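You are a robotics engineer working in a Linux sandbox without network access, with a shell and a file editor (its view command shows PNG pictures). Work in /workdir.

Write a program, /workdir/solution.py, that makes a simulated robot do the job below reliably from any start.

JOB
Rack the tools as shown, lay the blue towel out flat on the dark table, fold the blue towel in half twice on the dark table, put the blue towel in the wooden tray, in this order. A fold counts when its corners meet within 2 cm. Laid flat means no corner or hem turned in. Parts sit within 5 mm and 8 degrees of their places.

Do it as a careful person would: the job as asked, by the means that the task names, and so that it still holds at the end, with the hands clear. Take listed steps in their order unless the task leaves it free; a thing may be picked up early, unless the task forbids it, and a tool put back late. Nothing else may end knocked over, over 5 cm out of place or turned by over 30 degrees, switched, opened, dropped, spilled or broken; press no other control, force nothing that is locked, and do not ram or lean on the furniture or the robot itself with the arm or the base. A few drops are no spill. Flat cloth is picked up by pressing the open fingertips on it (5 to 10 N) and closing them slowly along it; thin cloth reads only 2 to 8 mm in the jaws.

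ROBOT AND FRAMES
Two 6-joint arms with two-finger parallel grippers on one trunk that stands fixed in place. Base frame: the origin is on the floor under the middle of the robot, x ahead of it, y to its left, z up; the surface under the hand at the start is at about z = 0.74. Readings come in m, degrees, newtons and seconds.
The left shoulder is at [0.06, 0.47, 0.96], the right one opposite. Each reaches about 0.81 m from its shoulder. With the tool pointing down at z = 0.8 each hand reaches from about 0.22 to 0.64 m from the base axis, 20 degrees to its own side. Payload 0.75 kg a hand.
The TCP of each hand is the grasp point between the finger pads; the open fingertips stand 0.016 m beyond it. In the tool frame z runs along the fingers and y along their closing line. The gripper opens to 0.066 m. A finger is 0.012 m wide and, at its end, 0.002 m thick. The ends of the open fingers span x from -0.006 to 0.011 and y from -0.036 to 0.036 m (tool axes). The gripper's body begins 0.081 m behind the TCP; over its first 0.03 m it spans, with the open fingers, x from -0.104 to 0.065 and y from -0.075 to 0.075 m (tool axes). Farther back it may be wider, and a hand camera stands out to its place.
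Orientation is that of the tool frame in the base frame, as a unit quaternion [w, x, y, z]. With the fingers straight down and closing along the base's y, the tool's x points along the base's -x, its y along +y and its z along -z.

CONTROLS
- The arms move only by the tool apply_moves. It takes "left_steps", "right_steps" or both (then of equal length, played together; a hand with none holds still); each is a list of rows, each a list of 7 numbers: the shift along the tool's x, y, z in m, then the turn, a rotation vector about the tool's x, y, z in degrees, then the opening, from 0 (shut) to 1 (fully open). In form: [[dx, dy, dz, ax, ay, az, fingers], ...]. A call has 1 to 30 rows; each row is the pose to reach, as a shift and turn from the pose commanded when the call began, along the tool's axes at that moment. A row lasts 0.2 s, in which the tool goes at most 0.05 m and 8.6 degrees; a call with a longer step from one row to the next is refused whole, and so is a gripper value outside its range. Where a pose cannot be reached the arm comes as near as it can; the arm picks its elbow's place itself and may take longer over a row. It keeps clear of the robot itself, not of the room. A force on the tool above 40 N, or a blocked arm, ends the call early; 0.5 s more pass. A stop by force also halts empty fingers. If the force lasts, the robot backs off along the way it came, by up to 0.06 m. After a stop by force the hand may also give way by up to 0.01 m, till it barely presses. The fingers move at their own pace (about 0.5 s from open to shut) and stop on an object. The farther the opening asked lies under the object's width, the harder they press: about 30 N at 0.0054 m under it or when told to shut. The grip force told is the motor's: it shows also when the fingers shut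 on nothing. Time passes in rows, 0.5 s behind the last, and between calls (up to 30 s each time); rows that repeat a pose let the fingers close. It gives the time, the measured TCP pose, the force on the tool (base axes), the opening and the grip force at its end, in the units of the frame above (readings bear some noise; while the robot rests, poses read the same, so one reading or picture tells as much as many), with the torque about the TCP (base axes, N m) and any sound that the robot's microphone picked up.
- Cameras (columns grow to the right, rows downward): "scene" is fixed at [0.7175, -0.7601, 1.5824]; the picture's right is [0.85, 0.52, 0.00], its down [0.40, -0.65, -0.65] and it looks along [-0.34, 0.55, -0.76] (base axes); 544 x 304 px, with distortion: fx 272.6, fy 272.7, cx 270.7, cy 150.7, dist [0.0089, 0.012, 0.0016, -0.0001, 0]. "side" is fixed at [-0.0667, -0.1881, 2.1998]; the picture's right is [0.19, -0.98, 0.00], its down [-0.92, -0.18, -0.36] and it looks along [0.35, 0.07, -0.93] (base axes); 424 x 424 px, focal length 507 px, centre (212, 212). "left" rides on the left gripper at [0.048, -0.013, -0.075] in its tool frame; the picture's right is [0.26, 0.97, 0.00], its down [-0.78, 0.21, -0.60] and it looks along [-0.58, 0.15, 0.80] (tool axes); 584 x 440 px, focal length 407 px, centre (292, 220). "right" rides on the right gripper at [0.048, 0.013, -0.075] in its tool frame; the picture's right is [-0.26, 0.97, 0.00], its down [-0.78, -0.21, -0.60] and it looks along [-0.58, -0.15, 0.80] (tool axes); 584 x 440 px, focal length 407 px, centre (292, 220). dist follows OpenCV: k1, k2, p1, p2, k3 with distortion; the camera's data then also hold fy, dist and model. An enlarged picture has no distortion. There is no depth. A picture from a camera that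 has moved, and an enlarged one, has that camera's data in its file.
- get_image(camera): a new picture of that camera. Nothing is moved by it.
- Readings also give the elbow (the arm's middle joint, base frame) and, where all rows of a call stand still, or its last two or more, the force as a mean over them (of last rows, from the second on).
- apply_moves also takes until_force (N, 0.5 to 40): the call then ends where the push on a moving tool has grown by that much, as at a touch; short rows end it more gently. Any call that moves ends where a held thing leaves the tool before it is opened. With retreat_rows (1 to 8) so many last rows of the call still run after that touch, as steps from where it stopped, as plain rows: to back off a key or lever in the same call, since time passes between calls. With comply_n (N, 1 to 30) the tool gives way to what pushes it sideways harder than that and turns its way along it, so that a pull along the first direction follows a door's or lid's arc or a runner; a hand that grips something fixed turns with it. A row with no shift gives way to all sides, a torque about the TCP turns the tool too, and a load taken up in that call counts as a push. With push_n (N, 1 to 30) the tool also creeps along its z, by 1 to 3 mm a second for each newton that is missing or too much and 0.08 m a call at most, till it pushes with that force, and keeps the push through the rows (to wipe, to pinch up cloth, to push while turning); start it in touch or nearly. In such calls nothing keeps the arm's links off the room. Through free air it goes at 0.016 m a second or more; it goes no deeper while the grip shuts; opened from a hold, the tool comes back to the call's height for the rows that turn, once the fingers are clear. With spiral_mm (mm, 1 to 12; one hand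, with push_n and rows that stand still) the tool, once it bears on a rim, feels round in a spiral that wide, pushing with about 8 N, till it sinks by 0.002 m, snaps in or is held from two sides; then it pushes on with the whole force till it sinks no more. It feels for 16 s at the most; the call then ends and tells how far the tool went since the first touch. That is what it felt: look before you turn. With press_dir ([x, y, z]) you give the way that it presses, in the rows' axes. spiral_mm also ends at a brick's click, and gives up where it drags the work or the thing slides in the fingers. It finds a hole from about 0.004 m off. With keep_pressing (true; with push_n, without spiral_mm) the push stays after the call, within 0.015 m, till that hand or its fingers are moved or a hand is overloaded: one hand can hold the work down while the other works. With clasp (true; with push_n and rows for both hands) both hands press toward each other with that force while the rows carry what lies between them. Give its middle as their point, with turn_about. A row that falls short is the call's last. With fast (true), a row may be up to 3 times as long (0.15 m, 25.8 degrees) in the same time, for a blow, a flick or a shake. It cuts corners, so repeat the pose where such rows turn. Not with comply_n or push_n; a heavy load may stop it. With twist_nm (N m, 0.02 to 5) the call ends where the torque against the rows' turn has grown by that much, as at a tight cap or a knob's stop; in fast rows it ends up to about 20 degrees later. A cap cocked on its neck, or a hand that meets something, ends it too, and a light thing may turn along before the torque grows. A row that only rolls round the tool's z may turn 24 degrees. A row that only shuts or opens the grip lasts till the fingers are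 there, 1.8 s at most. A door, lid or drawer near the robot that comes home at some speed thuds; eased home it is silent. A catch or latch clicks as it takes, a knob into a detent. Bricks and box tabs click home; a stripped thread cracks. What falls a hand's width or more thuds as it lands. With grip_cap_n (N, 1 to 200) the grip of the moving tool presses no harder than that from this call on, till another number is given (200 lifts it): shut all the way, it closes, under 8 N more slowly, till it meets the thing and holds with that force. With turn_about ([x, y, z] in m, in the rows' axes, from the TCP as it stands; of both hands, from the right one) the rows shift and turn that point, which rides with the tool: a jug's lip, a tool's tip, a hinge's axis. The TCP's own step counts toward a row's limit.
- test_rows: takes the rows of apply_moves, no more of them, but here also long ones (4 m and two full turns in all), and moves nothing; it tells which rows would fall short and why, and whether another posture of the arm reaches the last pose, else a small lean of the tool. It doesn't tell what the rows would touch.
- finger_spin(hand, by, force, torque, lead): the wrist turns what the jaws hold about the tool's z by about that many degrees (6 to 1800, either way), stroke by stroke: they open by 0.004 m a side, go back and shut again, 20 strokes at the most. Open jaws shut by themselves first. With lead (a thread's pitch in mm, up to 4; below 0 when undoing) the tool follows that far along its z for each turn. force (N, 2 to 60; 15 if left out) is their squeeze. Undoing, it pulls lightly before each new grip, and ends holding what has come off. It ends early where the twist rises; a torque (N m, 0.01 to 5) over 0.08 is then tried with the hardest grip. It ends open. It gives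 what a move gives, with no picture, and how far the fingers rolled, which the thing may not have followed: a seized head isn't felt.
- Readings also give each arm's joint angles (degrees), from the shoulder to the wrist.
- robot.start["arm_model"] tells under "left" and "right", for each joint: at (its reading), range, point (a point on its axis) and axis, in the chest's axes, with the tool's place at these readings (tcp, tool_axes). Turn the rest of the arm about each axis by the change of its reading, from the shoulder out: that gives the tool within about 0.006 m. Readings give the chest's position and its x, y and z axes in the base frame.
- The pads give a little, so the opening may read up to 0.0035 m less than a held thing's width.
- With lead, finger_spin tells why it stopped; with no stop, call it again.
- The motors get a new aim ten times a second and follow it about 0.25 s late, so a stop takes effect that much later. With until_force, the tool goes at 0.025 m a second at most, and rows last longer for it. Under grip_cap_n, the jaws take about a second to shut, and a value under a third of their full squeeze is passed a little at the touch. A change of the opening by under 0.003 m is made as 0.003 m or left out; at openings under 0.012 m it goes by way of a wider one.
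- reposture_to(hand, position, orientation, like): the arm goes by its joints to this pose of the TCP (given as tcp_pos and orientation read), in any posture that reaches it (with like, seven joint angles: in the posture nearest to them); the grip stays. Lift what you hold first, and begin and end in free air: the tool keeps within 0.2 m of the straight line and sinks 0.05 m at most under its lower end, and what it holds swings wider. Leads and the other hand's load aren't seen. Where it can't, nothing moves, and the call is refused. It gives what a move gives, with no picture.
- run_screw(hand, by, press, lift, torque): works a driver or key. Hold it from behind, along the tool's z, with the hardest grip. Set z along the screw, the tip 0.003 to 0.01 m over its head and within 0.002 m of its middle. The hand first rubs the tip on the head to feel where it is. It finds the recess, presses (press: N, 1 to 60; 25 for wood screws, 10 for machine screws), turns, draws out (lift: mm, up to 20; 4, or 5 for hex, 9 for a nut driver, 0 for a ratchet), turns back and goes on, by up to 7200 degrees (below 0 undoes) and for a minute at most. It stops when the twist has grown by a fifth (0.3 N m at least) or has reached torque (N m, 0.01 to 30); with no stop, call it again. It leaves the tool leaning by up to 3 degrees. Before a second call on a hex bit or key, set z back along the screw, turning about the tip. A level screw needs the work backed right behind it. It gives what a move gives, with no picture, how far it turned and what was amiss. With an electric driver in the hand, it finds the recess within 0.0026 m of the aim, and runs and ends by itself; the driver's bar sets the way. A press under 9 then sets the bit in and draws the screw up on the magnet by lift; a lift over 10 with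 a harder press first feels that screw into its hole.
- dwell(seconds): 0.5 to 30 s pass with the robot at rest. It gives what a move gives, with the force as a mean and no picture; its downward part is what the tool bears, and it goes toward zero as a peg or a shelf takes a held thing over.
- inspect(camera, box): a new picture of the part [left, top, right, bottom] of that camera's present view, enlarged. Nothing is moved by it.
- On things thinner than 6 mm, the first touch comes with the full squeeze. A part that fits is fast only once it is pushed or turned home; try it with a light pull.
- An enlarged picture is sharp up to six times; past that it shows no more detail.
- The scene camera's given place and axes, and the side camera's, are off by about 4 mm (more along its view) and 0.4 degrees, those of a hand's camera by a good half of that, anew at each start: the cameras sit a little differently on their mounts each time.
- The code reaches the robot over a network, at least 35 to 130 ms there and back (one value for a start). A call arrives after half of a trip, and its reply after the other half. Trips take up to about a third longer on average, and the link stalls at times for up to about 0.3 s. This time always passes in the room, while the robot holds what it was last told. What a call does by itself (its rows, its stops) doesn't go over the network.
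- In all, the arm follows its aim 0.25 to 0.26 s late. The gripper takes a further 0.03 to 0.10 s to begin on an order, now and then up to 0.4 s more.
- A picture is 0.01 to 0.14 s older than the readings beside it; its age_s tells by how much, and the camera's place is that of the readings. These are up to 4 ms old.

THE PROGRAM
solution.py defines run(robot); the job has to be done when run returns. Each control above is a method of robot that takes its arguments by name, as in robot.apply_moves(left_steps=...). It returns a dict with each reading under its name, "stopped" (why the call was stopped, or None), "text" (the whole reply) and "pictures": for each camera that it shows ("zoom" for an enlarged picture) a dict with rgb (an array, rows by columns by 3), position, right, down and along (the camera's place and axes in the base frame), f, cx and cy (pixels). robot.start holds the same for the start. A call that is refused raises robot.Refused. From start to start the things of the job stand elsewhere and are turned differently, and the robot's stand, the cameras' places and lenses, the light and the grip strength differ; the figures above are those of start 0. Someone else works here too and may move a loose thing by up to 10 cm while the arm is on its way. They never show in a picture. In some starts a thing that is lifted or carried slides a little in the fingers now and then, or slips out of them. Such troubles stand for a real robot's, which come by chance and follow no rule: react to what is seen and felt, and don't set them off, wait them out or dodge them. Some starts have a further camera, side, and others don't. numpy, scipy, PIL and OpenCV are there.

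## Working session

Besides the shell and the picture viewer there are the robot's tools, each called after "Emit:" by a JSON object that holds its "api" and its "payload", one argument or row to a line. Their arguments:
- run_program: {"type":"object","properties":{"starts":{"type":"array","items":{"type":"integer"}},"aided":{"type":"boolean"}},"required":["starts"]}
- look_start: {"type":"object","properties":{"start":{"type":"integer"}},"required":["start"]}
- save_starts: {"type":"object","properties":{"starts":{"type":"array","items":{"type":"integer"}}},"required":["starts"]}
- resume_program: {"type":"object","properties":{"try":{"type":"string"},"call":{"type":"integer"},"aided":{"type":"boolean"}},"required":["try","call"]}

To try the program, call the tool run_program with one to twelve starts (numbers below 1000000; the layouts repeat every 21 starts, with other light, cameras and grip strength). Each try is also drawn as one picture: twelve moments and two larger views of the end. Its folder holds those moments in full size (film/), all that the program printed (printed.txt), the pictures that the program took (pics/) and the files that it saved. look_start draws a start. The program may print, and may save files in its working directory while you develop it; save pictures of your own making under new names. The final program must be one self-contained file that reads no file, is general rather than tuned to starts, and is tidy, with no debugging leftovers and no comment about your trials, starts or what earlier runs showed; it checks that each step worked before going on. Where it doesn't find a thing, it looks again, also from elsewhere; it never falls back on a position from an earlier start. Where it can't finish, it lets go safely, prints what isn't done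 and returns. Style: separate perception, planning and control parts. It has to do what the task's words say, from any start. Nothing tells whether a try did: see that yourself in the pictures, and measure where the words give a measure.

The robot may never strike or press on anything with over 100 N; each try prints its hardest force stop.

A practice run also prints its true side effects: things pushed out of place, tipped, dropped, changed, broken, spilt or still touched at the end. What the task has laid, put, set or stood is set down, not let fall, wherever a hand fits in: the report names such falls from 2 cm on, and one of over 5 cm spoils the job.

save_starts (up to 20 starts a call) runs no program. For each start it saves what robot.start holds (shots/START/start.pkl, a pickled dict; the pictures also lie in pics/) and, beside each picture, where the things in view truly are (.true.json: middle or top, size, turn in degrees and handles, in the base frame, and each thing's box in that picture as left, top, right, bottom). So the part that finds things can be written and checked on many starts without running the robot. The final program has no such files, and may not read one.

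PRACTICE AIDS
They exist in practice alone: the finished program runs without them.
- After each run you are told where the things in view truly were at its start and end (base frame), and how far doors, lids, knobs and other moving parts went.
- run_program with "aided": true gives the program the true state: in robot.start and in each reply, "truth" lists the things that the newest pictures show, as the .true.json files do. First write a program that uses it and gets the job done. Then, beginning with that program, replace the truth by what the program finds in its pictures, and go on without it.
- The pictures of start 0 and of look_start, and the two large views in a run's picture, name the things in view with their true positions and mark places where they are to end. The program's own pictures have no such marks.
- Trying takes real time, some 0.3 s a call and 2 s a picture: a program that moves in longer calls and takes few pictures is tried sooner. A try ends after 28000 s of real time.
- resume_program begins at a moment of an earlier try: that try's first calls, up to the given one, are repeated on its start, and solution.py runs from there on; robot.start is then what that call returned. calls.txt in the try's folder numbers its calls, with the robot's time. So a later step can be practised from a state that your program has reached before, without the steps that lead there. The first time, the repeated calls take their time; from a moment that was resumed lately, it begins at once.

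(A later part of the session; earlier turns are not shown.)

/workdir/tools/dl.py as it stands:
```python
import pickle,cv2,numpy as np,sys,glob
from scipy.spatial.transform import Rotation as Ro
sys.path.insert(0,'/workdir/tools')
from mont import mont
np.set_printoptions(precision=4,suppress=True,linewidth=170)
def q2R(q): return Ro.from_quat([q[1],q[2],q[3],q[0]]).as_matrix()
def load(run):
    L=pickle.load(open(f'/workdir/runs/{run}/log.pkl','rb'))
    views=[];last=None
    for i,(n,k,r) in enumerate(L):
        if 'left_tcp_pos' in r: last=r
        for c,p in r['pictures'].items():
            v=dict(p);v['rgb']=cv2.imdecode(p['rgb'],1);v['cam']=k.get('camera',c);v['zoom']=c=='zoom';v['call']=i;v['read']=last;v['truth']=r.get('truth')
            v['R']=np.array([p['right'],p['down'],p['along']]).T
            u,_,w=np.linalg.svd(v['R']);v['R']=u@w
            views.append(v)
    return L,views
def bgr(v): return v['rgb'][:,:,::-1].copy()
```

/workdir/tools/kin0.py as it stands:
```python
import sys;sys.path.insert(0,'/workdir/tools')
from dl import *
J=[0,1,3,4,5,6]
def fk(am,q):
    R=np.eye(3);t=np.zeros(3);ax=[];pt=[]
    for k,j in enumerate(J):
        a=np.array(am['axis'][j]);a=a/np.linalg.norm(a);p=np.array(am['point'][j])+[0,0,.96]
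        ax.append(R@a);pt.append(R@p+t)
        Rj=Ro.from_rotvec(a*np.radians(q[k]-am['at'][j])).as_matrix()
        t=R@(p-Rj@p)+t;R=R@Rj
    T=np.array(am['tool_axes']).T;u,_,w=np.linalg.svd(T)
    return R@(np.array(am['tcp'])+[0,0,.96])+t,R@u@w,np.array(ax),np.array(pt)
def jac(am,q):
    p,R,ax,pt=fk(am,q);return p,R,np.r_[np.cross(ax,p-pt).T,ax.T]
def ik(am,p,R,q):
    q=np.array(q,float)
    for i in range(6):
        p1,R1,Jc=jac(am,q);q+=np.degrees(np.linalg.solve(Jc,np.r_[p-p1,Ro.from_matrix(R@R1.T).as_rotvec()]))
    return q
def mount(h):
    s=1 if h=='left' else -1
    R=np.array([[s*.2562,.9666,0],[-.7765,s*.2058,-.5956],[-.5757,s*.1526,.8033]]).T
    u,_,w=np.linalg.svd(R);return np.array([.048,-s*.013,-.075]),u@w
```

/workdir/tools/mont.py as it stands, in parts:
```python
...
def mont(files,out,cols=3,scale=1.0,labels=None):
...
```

```bash
cd /workdir; grep -v -e '^left_' -e chest -e elbow -e '^right_' runs/005_start4/o.txt
```

```text
arrive       t   2.5 pos [469.1 -21.3 851.2] err [-0.9 -1.3  1.2] rot [-0.2  0.4 -0.2] F [-5.6, -6.9, 0.0]  w 0.0659 None {}
dwell        t   3.6 pos [469.8 -20.7 851.3] err [-0.2 -0.7  1.3] rot [-0.1  0.3 -0.2] F [-6.8, -7.2, 0.0] [-6.34, -7.18, 0.13] w 0.0659 None {}
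dwell        t   4.6 pos [469.8 -20.6 851.3] err [-0.2 -0.6  1.3] rot [ 0.   0.2 -0.2] F [-6.2, -6.9, 0.6] [-6.33, -6.82, 0.25] w 0.0659 None {}
dwell        t   5.6 pos [469.9 -20.5 851.3] err [-0.1 -0.5  1.3] rot [ 0.1  0.4 -0.2] F [-4.7, -5.9, -0.5] [-6.21, -6.29, 0.14] w 0.0659 None {}
ax0 1        t   6.8 pos [470.2 -20.2 851.8] err [-0.8 -0.2  1.8] rot [ 0.   0.2 -0.2] F [-6.5, -8.1, -0.5] [-7.24, -7.52, -0.23] w 0.0659 None {}
ax0 2        t   7.9 pos [470.8 -19.1 850.9] err [-1.2  0.9  0.9] rot [ 0.   0.2 -0.2] F [-6.7, -8.8, -1.0] [-7.09, -7.49, -0.01] w 0.0659 None {}
ax0 4        t   9.1 pos [472.5 -18.6 851.3] err [-1.5  1.4  1.3] rot [ 0.1  0.3 -0.2] F [-8.2, -7.8, 0.1] [-7.52, -7.65, -0.15] w 0.0659 None {}
ax0 6        t  10.2 pos [474.5 -19.2 851.5] err [-1.5  0.8  1.5] rot [ 0.1  0.3 -0.2] F [-7.4, -7.4, 0.1] [-7.6, -7.69, -0.25] w 0.0659 None {}
ax0 8        t  11.4 pos [475.8 -18.7 851.9] err [-2.2  1.3  1.9] rot [ 0.1  0.3 -0.2] F [-7.2, -8.6, 0.5] [-7.6, -8.05, -0.29] w 0.0659 None {}
ax0 6        t  12.5 pos [475.8 -18.7 851.8] err [-0.2  1.3  1.8] rot [ 0.1  0.3 -0.2] F [-1.6, -2.5, 0.6] [-2.37, -3.11, 0.85] w 0.0659 None {}
ax0 4        t  13.7 pos [475.2 -19.3 849.8] err [ 1.2  0.7 -0.2] rot [ 0.1  0.4 -0.2] F [3.9, 2.9, 1.3] [3.59, 3.5, 0.93] w 0.0659 None {}
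ax0 2        t  14.8 pos [474.  -20.7 845. ] err [ 2.  -0.7 -5. ] rot [-0.3  0.7 -0.2] F [5.4, 5.3, 0.5] [5.39, 6.06, 0.26] w 0.0659 None {}
ax0 0        t  15.9 pos [470.2 -22.1 837.6] err [  0.2  -2.1 -12.4] rot [-0.8  1.1 -0.2] F [8.9, 9.2, -0.9] [8.24, 8.33, -1.24] w 0.0659 None {}
ax0 -2       t  17.1 pos [468.3 -22.5 835.1] err [  0.3  -2.5 -14.9] rot [-1.   1.3 -0.2] F [8.5, 8.4, -1.4] [9.07, 9.83, -1.24] w 0.0659 None {}
ax0 -4       t  18.2 pos [465.6 -22.  834.7] err [ -0.4  -2.  -15.3] rot [-0.9  1.4 -0.2] F [9.2, 9.2, -1.5] [9.09, 9.78, -1.35] w 0.0659 None {}
ax0 0        t  19.4 pos [467.2 -20.1 840.2] err [-2.8 -0.1 -9.8] rot [-0.6  1.1 -0.1] F [-1.9, -2.0, -2.5] [-1.88, -2.23, -1.78] w 0.0659 None {}
ax1 1        t  20.5 pos [468.4 -19.  843.8] err [-1.6  0.  -6.2] rot [-0.3  0.9 -0. ] F [-4.5, -4.7, -1.9] [-3.9, -4.18, -1.14] w 0.0659 None {}
ax1 2        t  21.7 pos [468.5 -18.9 844. ] err [-1.5 -0.9 -6. ] rot [-0.3  0.9 -0. ] F [-3.1, -1.9, -1.3] [-2.46, -2.58, -0.53] w 0.0659 None {}
ax1 4        t  22.8 pos [470.4 -16.6 850.5] err [ 0.4 -0.6  0.5] rot [ 0.2  0.4 -0.1] F [-6.1, -8.3, 0.0] [-6.04, -7.28, -0.38] w 0.0659 None {}
ax1 6        t  24.0 pos [471.3 -14.5 851.8] err [ 1.3 -0.5  1.8] rot [ 0.2  0.3 -0.2] F [-6.0, -6.7, -0.7] [-7.03, -8.42, -0.32] w 0.0659 None {}
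ax1 8        t  25.1 pos [471.  -12.4 851.4] err [ 1.  -0.4  1.4] rot [ 0.2  0.4 -0.2] F [-6.9, -7.8, 0.2] [-7.39, -8.19, -0.2] w 0.0659 None {}
ax1 6        t  26.3 pos [470.3 -13.2 847.9] err [ 0.3  0.8 -2.1] rot [-0.   0.6 -0.2] F [2.8, 2.7, 0.8] [2.75, 3.34, 0.75] w 0.0659 None {}
ax1 4        t  27.4 pos [469.2 -14.6 844. ] err [-0.8  1.4 -6. ] rot [-0.4  0.8 -0.2] F [5.7, 6.5, -0.2] [5.35, 6.18, 0.23] w 0.0659 None {}
ax1 2        t  28.6 pos [466.9 -17.  837.2] err [ -3.1   1.  -12.8] rot [-0.8  1.2 -0.1] F [8.0, 9.4, -2.1] [7.75, 8.86, -0.82] w 0.0659 None {}
ax1 0        t  29.7 pos [467.2 -19.5 834.9] err [ -2.8   0.5 -15.1] rot [-1.   1.3 -0.1] F [8.6, 10.1, -2.3] [8.86, 9.81, -1.26] w 0.0659 None {}
ax1 -2       t  30.9 pos [466.3 -21.1 835.6] err [ -3.7   0.9 -14.4] rot [-1.   1.3  0. ] F [8.2, 8.0, -1.4] [8.37, 9.13, -1.67] w 0.0659 None {}
ax1 -4       t  32.0 pos [467.1 -23.7 835.2] err [ -2.9   0.3 -14.8] rot [-1.   1.3 -0.1] F [9.3, 9.0, -1.4] [8.9, 9.96, -1.21] w 0.0659 None {}
ax1 0        t  33.1 pos [468.8 -22.  840.4] err [-1.2 -2.  -9.6] rot [-0.7  1.  -0.1] F [-3.3, -2.5, -1.1] [-2.24, -2.59, -1.98] w 0.0659 None {}
ax2 1        t  34.3 pos [469.5 -21.2 843.8] err [-0.5 -1.2 -7.2] rot [-0.5  0.9 -0.1] F [-2.9, -4.0, -1.3] [-3.61, -4.06, -1.72] w 0.0659 None {}
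ax2 2        t  35.4 pos [469.4 -21.3 844.2] err [-0.6 -1.3 -7.8] rot [-0.5  0.9 -0.2] F [-3.0, -4.1, -1.1] [-3.19, -3.42, -1.52] w 0.0659 None {}
ax2 4        t  36.6 pos [469.2 -21.2 845.5] err [-0.8 -1.2 -8.5] rot [-0.6  1.  -0.2] F [-3.1, -4.7, -2.4] [-2.67, -3.05, -1.65] w 0.0659 None {}
ax2 6        t  37.7 pos [469.  -21.3 845.8] err [ -1.   -1.3 -10.2] rot [-0.7  1.  -0.2] F [-0.8, -1.2, -1.9] [-1.64, -1.73, -1.36] w 0.0659 None {}
ax2 8        t  38.9 pos [468.9 -21.3 847.8] err [ -1.1  -1.3 -10.2] rot [-0.7  1.  -0.2] F [-2.6, -2.3, -1.8] [-2.38, -2.9, -1.81] w 0.0659 None {}
ax2 6        t  40.0 pos [469.  -21.2 848.2] err [-1.  -1.2 -7.8] rot [-0.7  1.  -0.2] F [-0.2, -0.6, -0.4] [-1.13, -0.93, -1.07] w 0.0659 None {}
ax2 4        t  41.2 pos [470.  -20.1 848.5] err [ 0.  -0.1 -5.5] rot [-0.3  0.7 -0.2] F [4.8, 4.9, -0.3] [3.45, 3.74, 0.2] w 0.0659 None {}
ax2 2        t  42.3 pos [470.1 -19.9 848.6] err [ 0.1  0.1 -3.4] rot [-0.3  0.7 -0.2] F [0.0, -0.1, 0.2] [0.48, 0.57, 0.15] w 0.0659 None {}
ax2 0        t  43.5 pos [470.6 -19.4 847.7] err [ 0.6  0.6 -2.3] rot [-0.1  0.5 -0.2] F [3.4, 4.4, 0.6] [3.95, 4.33, 0.55] w 0.0659 None {}
ax2 -2       t  44.6 pos [470.8 -19.1 847.7] err [ 0.8  0.9 -0.3] rot [-0.1  0.4 -0.2] F [2.2, 1.6, 0.8] [1.59, 1.55, 0.71] w 0.0659 None {}
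ax2 -4       t  45.7 pos [470.8 -19.1 845.8] err [ 0.8  0.9 -0.2] rot [ 0.1  0.4 -0.2] F [2.8, 3.8, 0.7] [2.88, 3.24, 1.47] w 0.0659 None {}
ax2 0        t  46.9 pos [470.2 -19.5 845.5] err [ 0.2  0.5 -4.5] rot [-0.1  0.5 -0.2] F [2.5, 1.7, -0.2] [2.0, 2.16, -0.08] w 0.0659 None {}
low          t  48.2 pos [472.3 -17.4 787.1] err [2.3 2.6 7.1] rot [ 0.5 -0.1 -0.2] F [1.8, 0.7, 2.3] [1.19, 0.97, 1.75] w 0.0659 None {}
touch5       t  50.6 pos [471.1 -18.4 757.9] err [ 1.1  1.6 27.9] rot [ 0.2  0.3 -0.3] F [-1.0, -0.4, 0.0]  w 0.0659 stopped in row 9 (right hand): the force on the tool changed by as much as was asked; the commanded pose now lies on the row's line, as far along as the tool got {}
t: 50.6
right joints allow a turn about the tool's z of: [170.0, -170.0]
stopped in row 9 (right hand): the force on the tool changed by as much as was asked; the commanded pose now lies on the row's line, as far along as the tool got
hold         t  51.8 pos [471.  -18.5 757.9] err [-0.1 -0.1  0. ] rot [ 0.2  0.3 -0.3] F [2.2, 2.7, 0.2] [1.88, 1.93, 0.15] w 0.0659 None {}
deeper       t  52.9 pos [471.  -18.5 757.9] err [-0.1 -0.1  2. ] rot [ 0.2  0.3 -0.3] F [2.4, 2.3, 2.2] [2.17, 2.3, 1.14] w 0.0659 None {}
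deeper       t  54.1 pos [471.1 -18.4 757.9] err [0. 0. 4.] rot [ 0.2  0.2 -0.2] F [0.1, 0.6, 3.1] [1.2, 0.85, 3.24] w 0.0659 None {}
deeper       t  55.2 pos [471.2 -18.3 757.9] err [0.1 0.1 6. ] rot [0.3 0.2 0.1] F [-1.6, -1.9, 4.7] [-0.86, -1.45, 5.28] w 0.0659 None {}
deeper       t  56.4 pos [471.3 -18.1 757.9] err [0.2 0.3 8. ] rot [0.2 0.2 0.3] F [-2.7, -4.2, 6.8] [-3.25, -3.7, 6.34] w 0.0659 None {}
up           t  57.5 pos [471.3 -18.1 757.9] err [0.2 0.3 5. ] rot [0.2 0.2 0.3] F [1.5, 1.9, 5.8] [1.13, 0.89, 6.19] w 0.0659 None {}
up           t  58.6 pos [471.2 -18.2 757.9] err [0.1 0.2 2. ] rot [0.2 0.2 0.3] F [1.7, 2.2, 3.1] [2.95, 2.56, 3.91] w 0.0659 None {}
up           t  59.8 pos [471.1 -18.4 757.9] err [ 0.  0. -1.] rot [ 0.2  0.3 -0.2] F [4.2, 5.5, 0.1] [4.36, 4.49, 0.82] w 0.0659 None {}
up           t  61.0 pos [470.3 -19.4 758.1] err [-0.8 -1.  -3.8] rot [ 0.2  0.6 -0.5] F [4.7, 4.5, -0.7] [5.49, 6.3, -0.61] w 0.0659 None {}
up           t  62.2 pos [469.2 -20.6 758.2] err [-1.9 -2.2 -6.7] rot [-0.4  0.8 -0.3] F [2.9, 3.3, -1.4] [3.31, 3.13, -1.59] w 0.0659 None {}
up           t  63.3 pos [468.7 -21.1 758.3] err [-2.4 -2.7 -9.6] rot [-0.5  0.9 -0.3] F [5.5, 5.2, -2.8] [5.13, 5.59, -2.54] w 0.0659 None {}
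back         t  65.1 pos [466.  -24.1 834.7] err [ -4.   -4.1 -15.3] rot [-1.2  1.5 -0.2] F [0.4, 0.6, -3.1] [1.12, 1.11, -2.77] w 0.0659 None {}
repost       t  65.8 pos [467.4 -24.2 834.9] err [ -2.6  -4.2 -15.1] rot [-1.2  1.1 -0.2] F [1.3, 1.1, 0.3]  w 0.0659 None {}
low          t  67.2 pos [469.2 -22.3 764.6] err [-0.8 -2.3 -5.4] rot [-0.4  0.3 -0.2] F [0.4, 1.0, 2.5] [0.98, 0.6, 1.55] w 0.0659 None {}
push7        t  69.8 pos [468.9 -22.3 758.4] err [ -1.1  -2.3 -11.6] rot [-0.6  0.3  0.5] F [-6.5, -8.2, 7.1] [-6.4, -7.84, 7.38] w 0.0659 None {}
t: 69.8
right joints allow a turn about the tool's z of: [170.0, -170.0]
hold         t  70.9 pos [468.9 -22.3 758.4] err [0. 0. 0.] rot [-0.6  0.3  0.5] F [-5.9, -8.2, 7.8] [-6.33, -7.83, 7.75] w 0.0659 None {}
back         t  72.6 pos [467.9 -23.  824.7] err [ -2.1  -3.  -25.3] rot [-2.2  2.  -0. ] F [-0.1, -0.2, -3.3] [0.82, 0.65, -2.68] w 0.0659 None {}
repost       t  73.4 pos [466.2 -24.7 823.7] err [ -3.8  -4.7 -26.3] rot [-2.   1.9 -0. ] F [9.5, 10.3, -0.9]  w 0.0659 None {}
shut         t  91.1 pos [418.3 -53.2 909.5] err [ -1.7  -3.2 -20.5] rot [-1.8  1.5  0.2] F [0.8, 1.3, -1.0] [4.0, 4.39, -0.59] w 0.0 None {}
```

```bash
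cd /workdir; python3 - <<'E'
import sys;sys.path.insert(0,'tools')
from kin0 import *
L,V=load('005_start4');am=L[0][2]['arm_model']['right']
for n,k,r in L[1:]:
    if 't' in r and (r['t']<34 or r['t']>47):
        q=np.array(r['right_joint angles'])[J];qc=ik(am,*r['cmd']['right'],q)
        print(r['t'],n[:5],qc.round(1),(q-qc).round(2))
mont([bgr(v) for v in V[4:8]]+[bgr(v)[::-1,::-1] for v in V[8:]],'view/a.png',4,.8)
E
```

```text
2.5 apply [47.7 53.8 44.4 -0.  71.9 -0. ] [-0.07 -0.17  0.02  0.2   0.51  0.14]
3.6 dwell [47.7 53.8 44.4 -0.  71.9 -0. ] [-0.07  0.03 -0.28  0.2   0.51  0.14]
4.6 dwell [47.7 53.8 44.4 -0.  71.9 -0. ] [-0.07  0.03 -0.28  0.2   0.51  0.14]
5.6 dwell [47.7 53.8 44.4 -0.  71.9 -0. ] [-0.07  0.03 -0.28  0.2   0.51  0.14]
6.8 apply [47.6 54.  43.9  0.  72.1 -0.1] [ 0.   -0.1  -0.04  0.19  0.29  0.12]
7.9 apply [47.5 54.2 43.5  0.  72.3 -0.2] [ 0.08  0.07 -0.38  0.18  0.48  0.19]
9.1 apply [47.4 54.7 42.6  0.  72.8 -0.3] [ 0.12  0.09 -0.36  0.25  0.33  0.15]
10.2 apply [47.2 55.2 41.6  0.1 73.2 -0.5] [ 0.07 -0.   -0.21  0.23  0.37  0.2 ]
11.4 apply [47.1 55.7 40.6  0.1 73.7 -0.6] [ 0.11 -0.11 -0.12  0.2   0.29  0.25]
12.5 apply [47.2 55.2 41.6  0.1 73.2 -0.5] [-0.03  0.4  -1.11  0.23  0.77  0.1 ]
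13.7 apply [47.4 54.7 42.6  0.  72.8 -0.3] [-0.18  0.79 -1.56  0.25  1.03 -0.05]
14.8 apply [47.5 54.2 43.5  0.  72.3 -0.2] [-0.32  1.27 -1.58  0.28  0.98 -0.11]
15.9 apply [47.7 53.8 44.4 -0.  71.9 -0. ] [-0.27  1.63 -0.98  0.3   0.61 -0.06]
17.1 apply [47.8 53.3 45.3 -0.  71.5  0.1] [-0.32  2.08 -1.35  0.33  0.83 -0.11]
18.2 apply [48.  52.9 46.1 -0.1 71.1  0.3] [-0.27  2.02 -1.1   0.36  0.64 -0.07]
19.4 apply [47.7 53.8 44.4 -0.  71.9 -0. ] [ 0.03  1.13 -0.48  0.3   0.51  0.14]
20.5 apply [47.7 54.  43.9 -0.  72.1  0. ] [-0.04  0.88 -0.69  0.32  0.57  0.07]
21.7 apply [47.8 54.3 43.4 -0.  72.4  0.1] [-0.1   0.62 -0.2   0.33  0.33  0.  ]
22.8 apply [47.9 54.8 42.4 -0.1 72.9  0.2] [-0.24  0.2  -0.48  0.35  0.44 -0.14]
24.0 apply [48.1 55.3 41.3 -0.1 73.4  0.4] [-0.27  0.25 -0.83  0.38  0.63 -0.07]
25.1 apply [48.2 55.9 40.2 -0.1 73.9  0.5] [-0.2   0.39 -0.93  0.4   0.8  -0.11]
26.3 apply [48.1 55.3 41.3 -0.1 73.4  0.4] [-0.07  0.85 -1.33  0.38  0.83  0.03]
27.4 apply [47.9 54.8 42.4 -0.1 72.9  0.2] [ 0.06  1.4  -1.58  0.35  0.94  0.16]
28.6 apply [47.8 54.3 43.4 -0.  72.4  0.1] [ 0.2   1.82 -1.3   0.33  0.83  0.2 ]
29.7 apply [47.7 53.8 44.4 -0.  71.9 -0. ] [ 0.13  2.13 -1.38  0.3   0.81  0.14]
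30.9 apply [47.5 53.3 45.3  0.  71.4 -0.2] [ 0.17  1.92 -1.13  0.28  0.77  0.18]
32.0 apply [47.4 52.8 46.3  0.  71.  -0.3] [ 0.1   1.9  -1.06  0.26  0.72  0.22]
33.1 apply [47.7 53.8 44.4 -0.  71.9 -0. ] [-0.17  0.93 -0.18  0.3   0.31 -0.06]
48.2 apply [47.7 58.7 48.3 -0.  63.  -0. ] [-0.07 -0.05 -1.32  0.3   0.92  0.04]
50.6 apply [47.7 63.9 47.9 -0.  58.2 -0. ] [-0.07 -2.54 -0.59  0.41  3.19  0.04]
51.8 apply [47.7 61.5 47.3 -0.  61.3 -0. ] [-0.1  -0.06  0.01  0.41  0.1   0.01]
52.9 apply [47.7 61.7 47.3 -0.  61.1 -0. ] [-0.1  -0.26  0.02  0.41  0.3   0.01]
54.1 apply [47.7 61.9 47.3 -0.  60.9 -0. ] [-0.1  -0.47  0.04  0.41  0.39 -0.19]
55.2 apply [47.7 62.1 47.2 -0.  60.7 -0. ] [-0.1  -0.68  0.06  0.41  0.57 -0.39]
56.4 apply [47.7 62.3 47.2 -0.  60.5 -0. ] [-0.1  -0.89  0.09  0.41  0.66 -0.59]
57.5 apply [47.7 62.  47.2 -0.  60.8 -0. ] [-0.1  -0.57  0.05  0.41  0.38 -0.59]
58.6 apply [47.7 61.7 47.3 -0.  61.1 -0. ] [-0.1  -0.26  0.12  0.41  0.1  -0.59]
59.8 apply [47.7 61.4 47.3 -0.  61.4 -0. ] [-0.1   0.05  0.1   0.41 -0.09 -0.19]
61.0 apply [47.7 61.1 47.3 -0.  61.7 -0. ] [-0.2   0.35  0.1   0.41 -0.19  0.21]
62.2 apply [47.7 60.8 47.3 -0.  62.  -0. ] [-0.1   0.55  0.1   0.31  0.11  0.11]
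63.3 apply [47.7 60.5 47.3 -0.  62.3 -0. ] [-0.1   0.84  0.11  0.31  0.01  0.11]
65.1 apply [47.7 53.8 44.4 -0.  71.9 -0. ] [-0.07  0.93  0.92  0.3   0.01  0.14]
65.8 repos [47.7 53.8 44.4 -0.  71.9 -0. ] [-0.07  0.93  0.92  0.   -0.29  0.14]
67.2 apply [47.7 59.7 48.4 -0.  61.9 -0. ] [-0.07  0.32  0.26 -0.1  -0.12  0.24]
69.8 apply [47.7 59.7 48.4 -0.  61.9 -0. ] [-0.07  1.22 -0.14 -0.1  -0.32 -0.56]
70.9 apply [47.6 60.1 49.9  0.  60.  -0.1] [ 0.    0.77 -1.57 -0.11  1.56 -0.48]
72.6 apply [47.7 53.8 44.4 -0.  71.9 -0. ] [-0.07  3.63 -2.38  0.    1.81  0.04]
73.4 repos [47.7 53.8 44.4 -0.  71.9 -0. ] [-0.07  2.53 -0.08  0.    0.31 -0.06]
77.0 apply [49.4 44.7 45.7  0.  89.7 49.3] [-0.19  2.13  0.55 -0.13 -0.4  -0.14]
78.1 apply [49.4 44.7 45.7  0.  89.7 49.3] [-0.19  2.13  0.55 -0.13 -0.4  -0.14]
80.3 apply [49.4 44.7 45.6  0.  89.7  4.4] [-0.2   2.02  0.56  0.1  -0.22  0.04]
82.5 apply [ 49.4  44.7  45.7  -0.   89.7 -40.6] [-0.12  1.95  0.51 -0.07 -0.19  0.13]
84.7 apply [ 49.4  44.6  45.8  -0.   89.6 -85.6] [-0.12  1.99  0.43 -0.05 -0.12  0.13]
86.9 apply [  49.4   44.6   45.8   -0.    89.6 -130.6] [-0.11  1.93  0.36  0.03 -0.06 -0.06]
91.1 apply [ 49.4  44.7  45.7  -0.   89.7 -40.6] [-0.12  1.75  0.71 -0.07 -0.09 -0.27]
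95.2 apply [49.4 44.7 45.7  0.  89.7 49.3] [-0.09  1.63  0.25 -0.03  0.4  -0.24]
```

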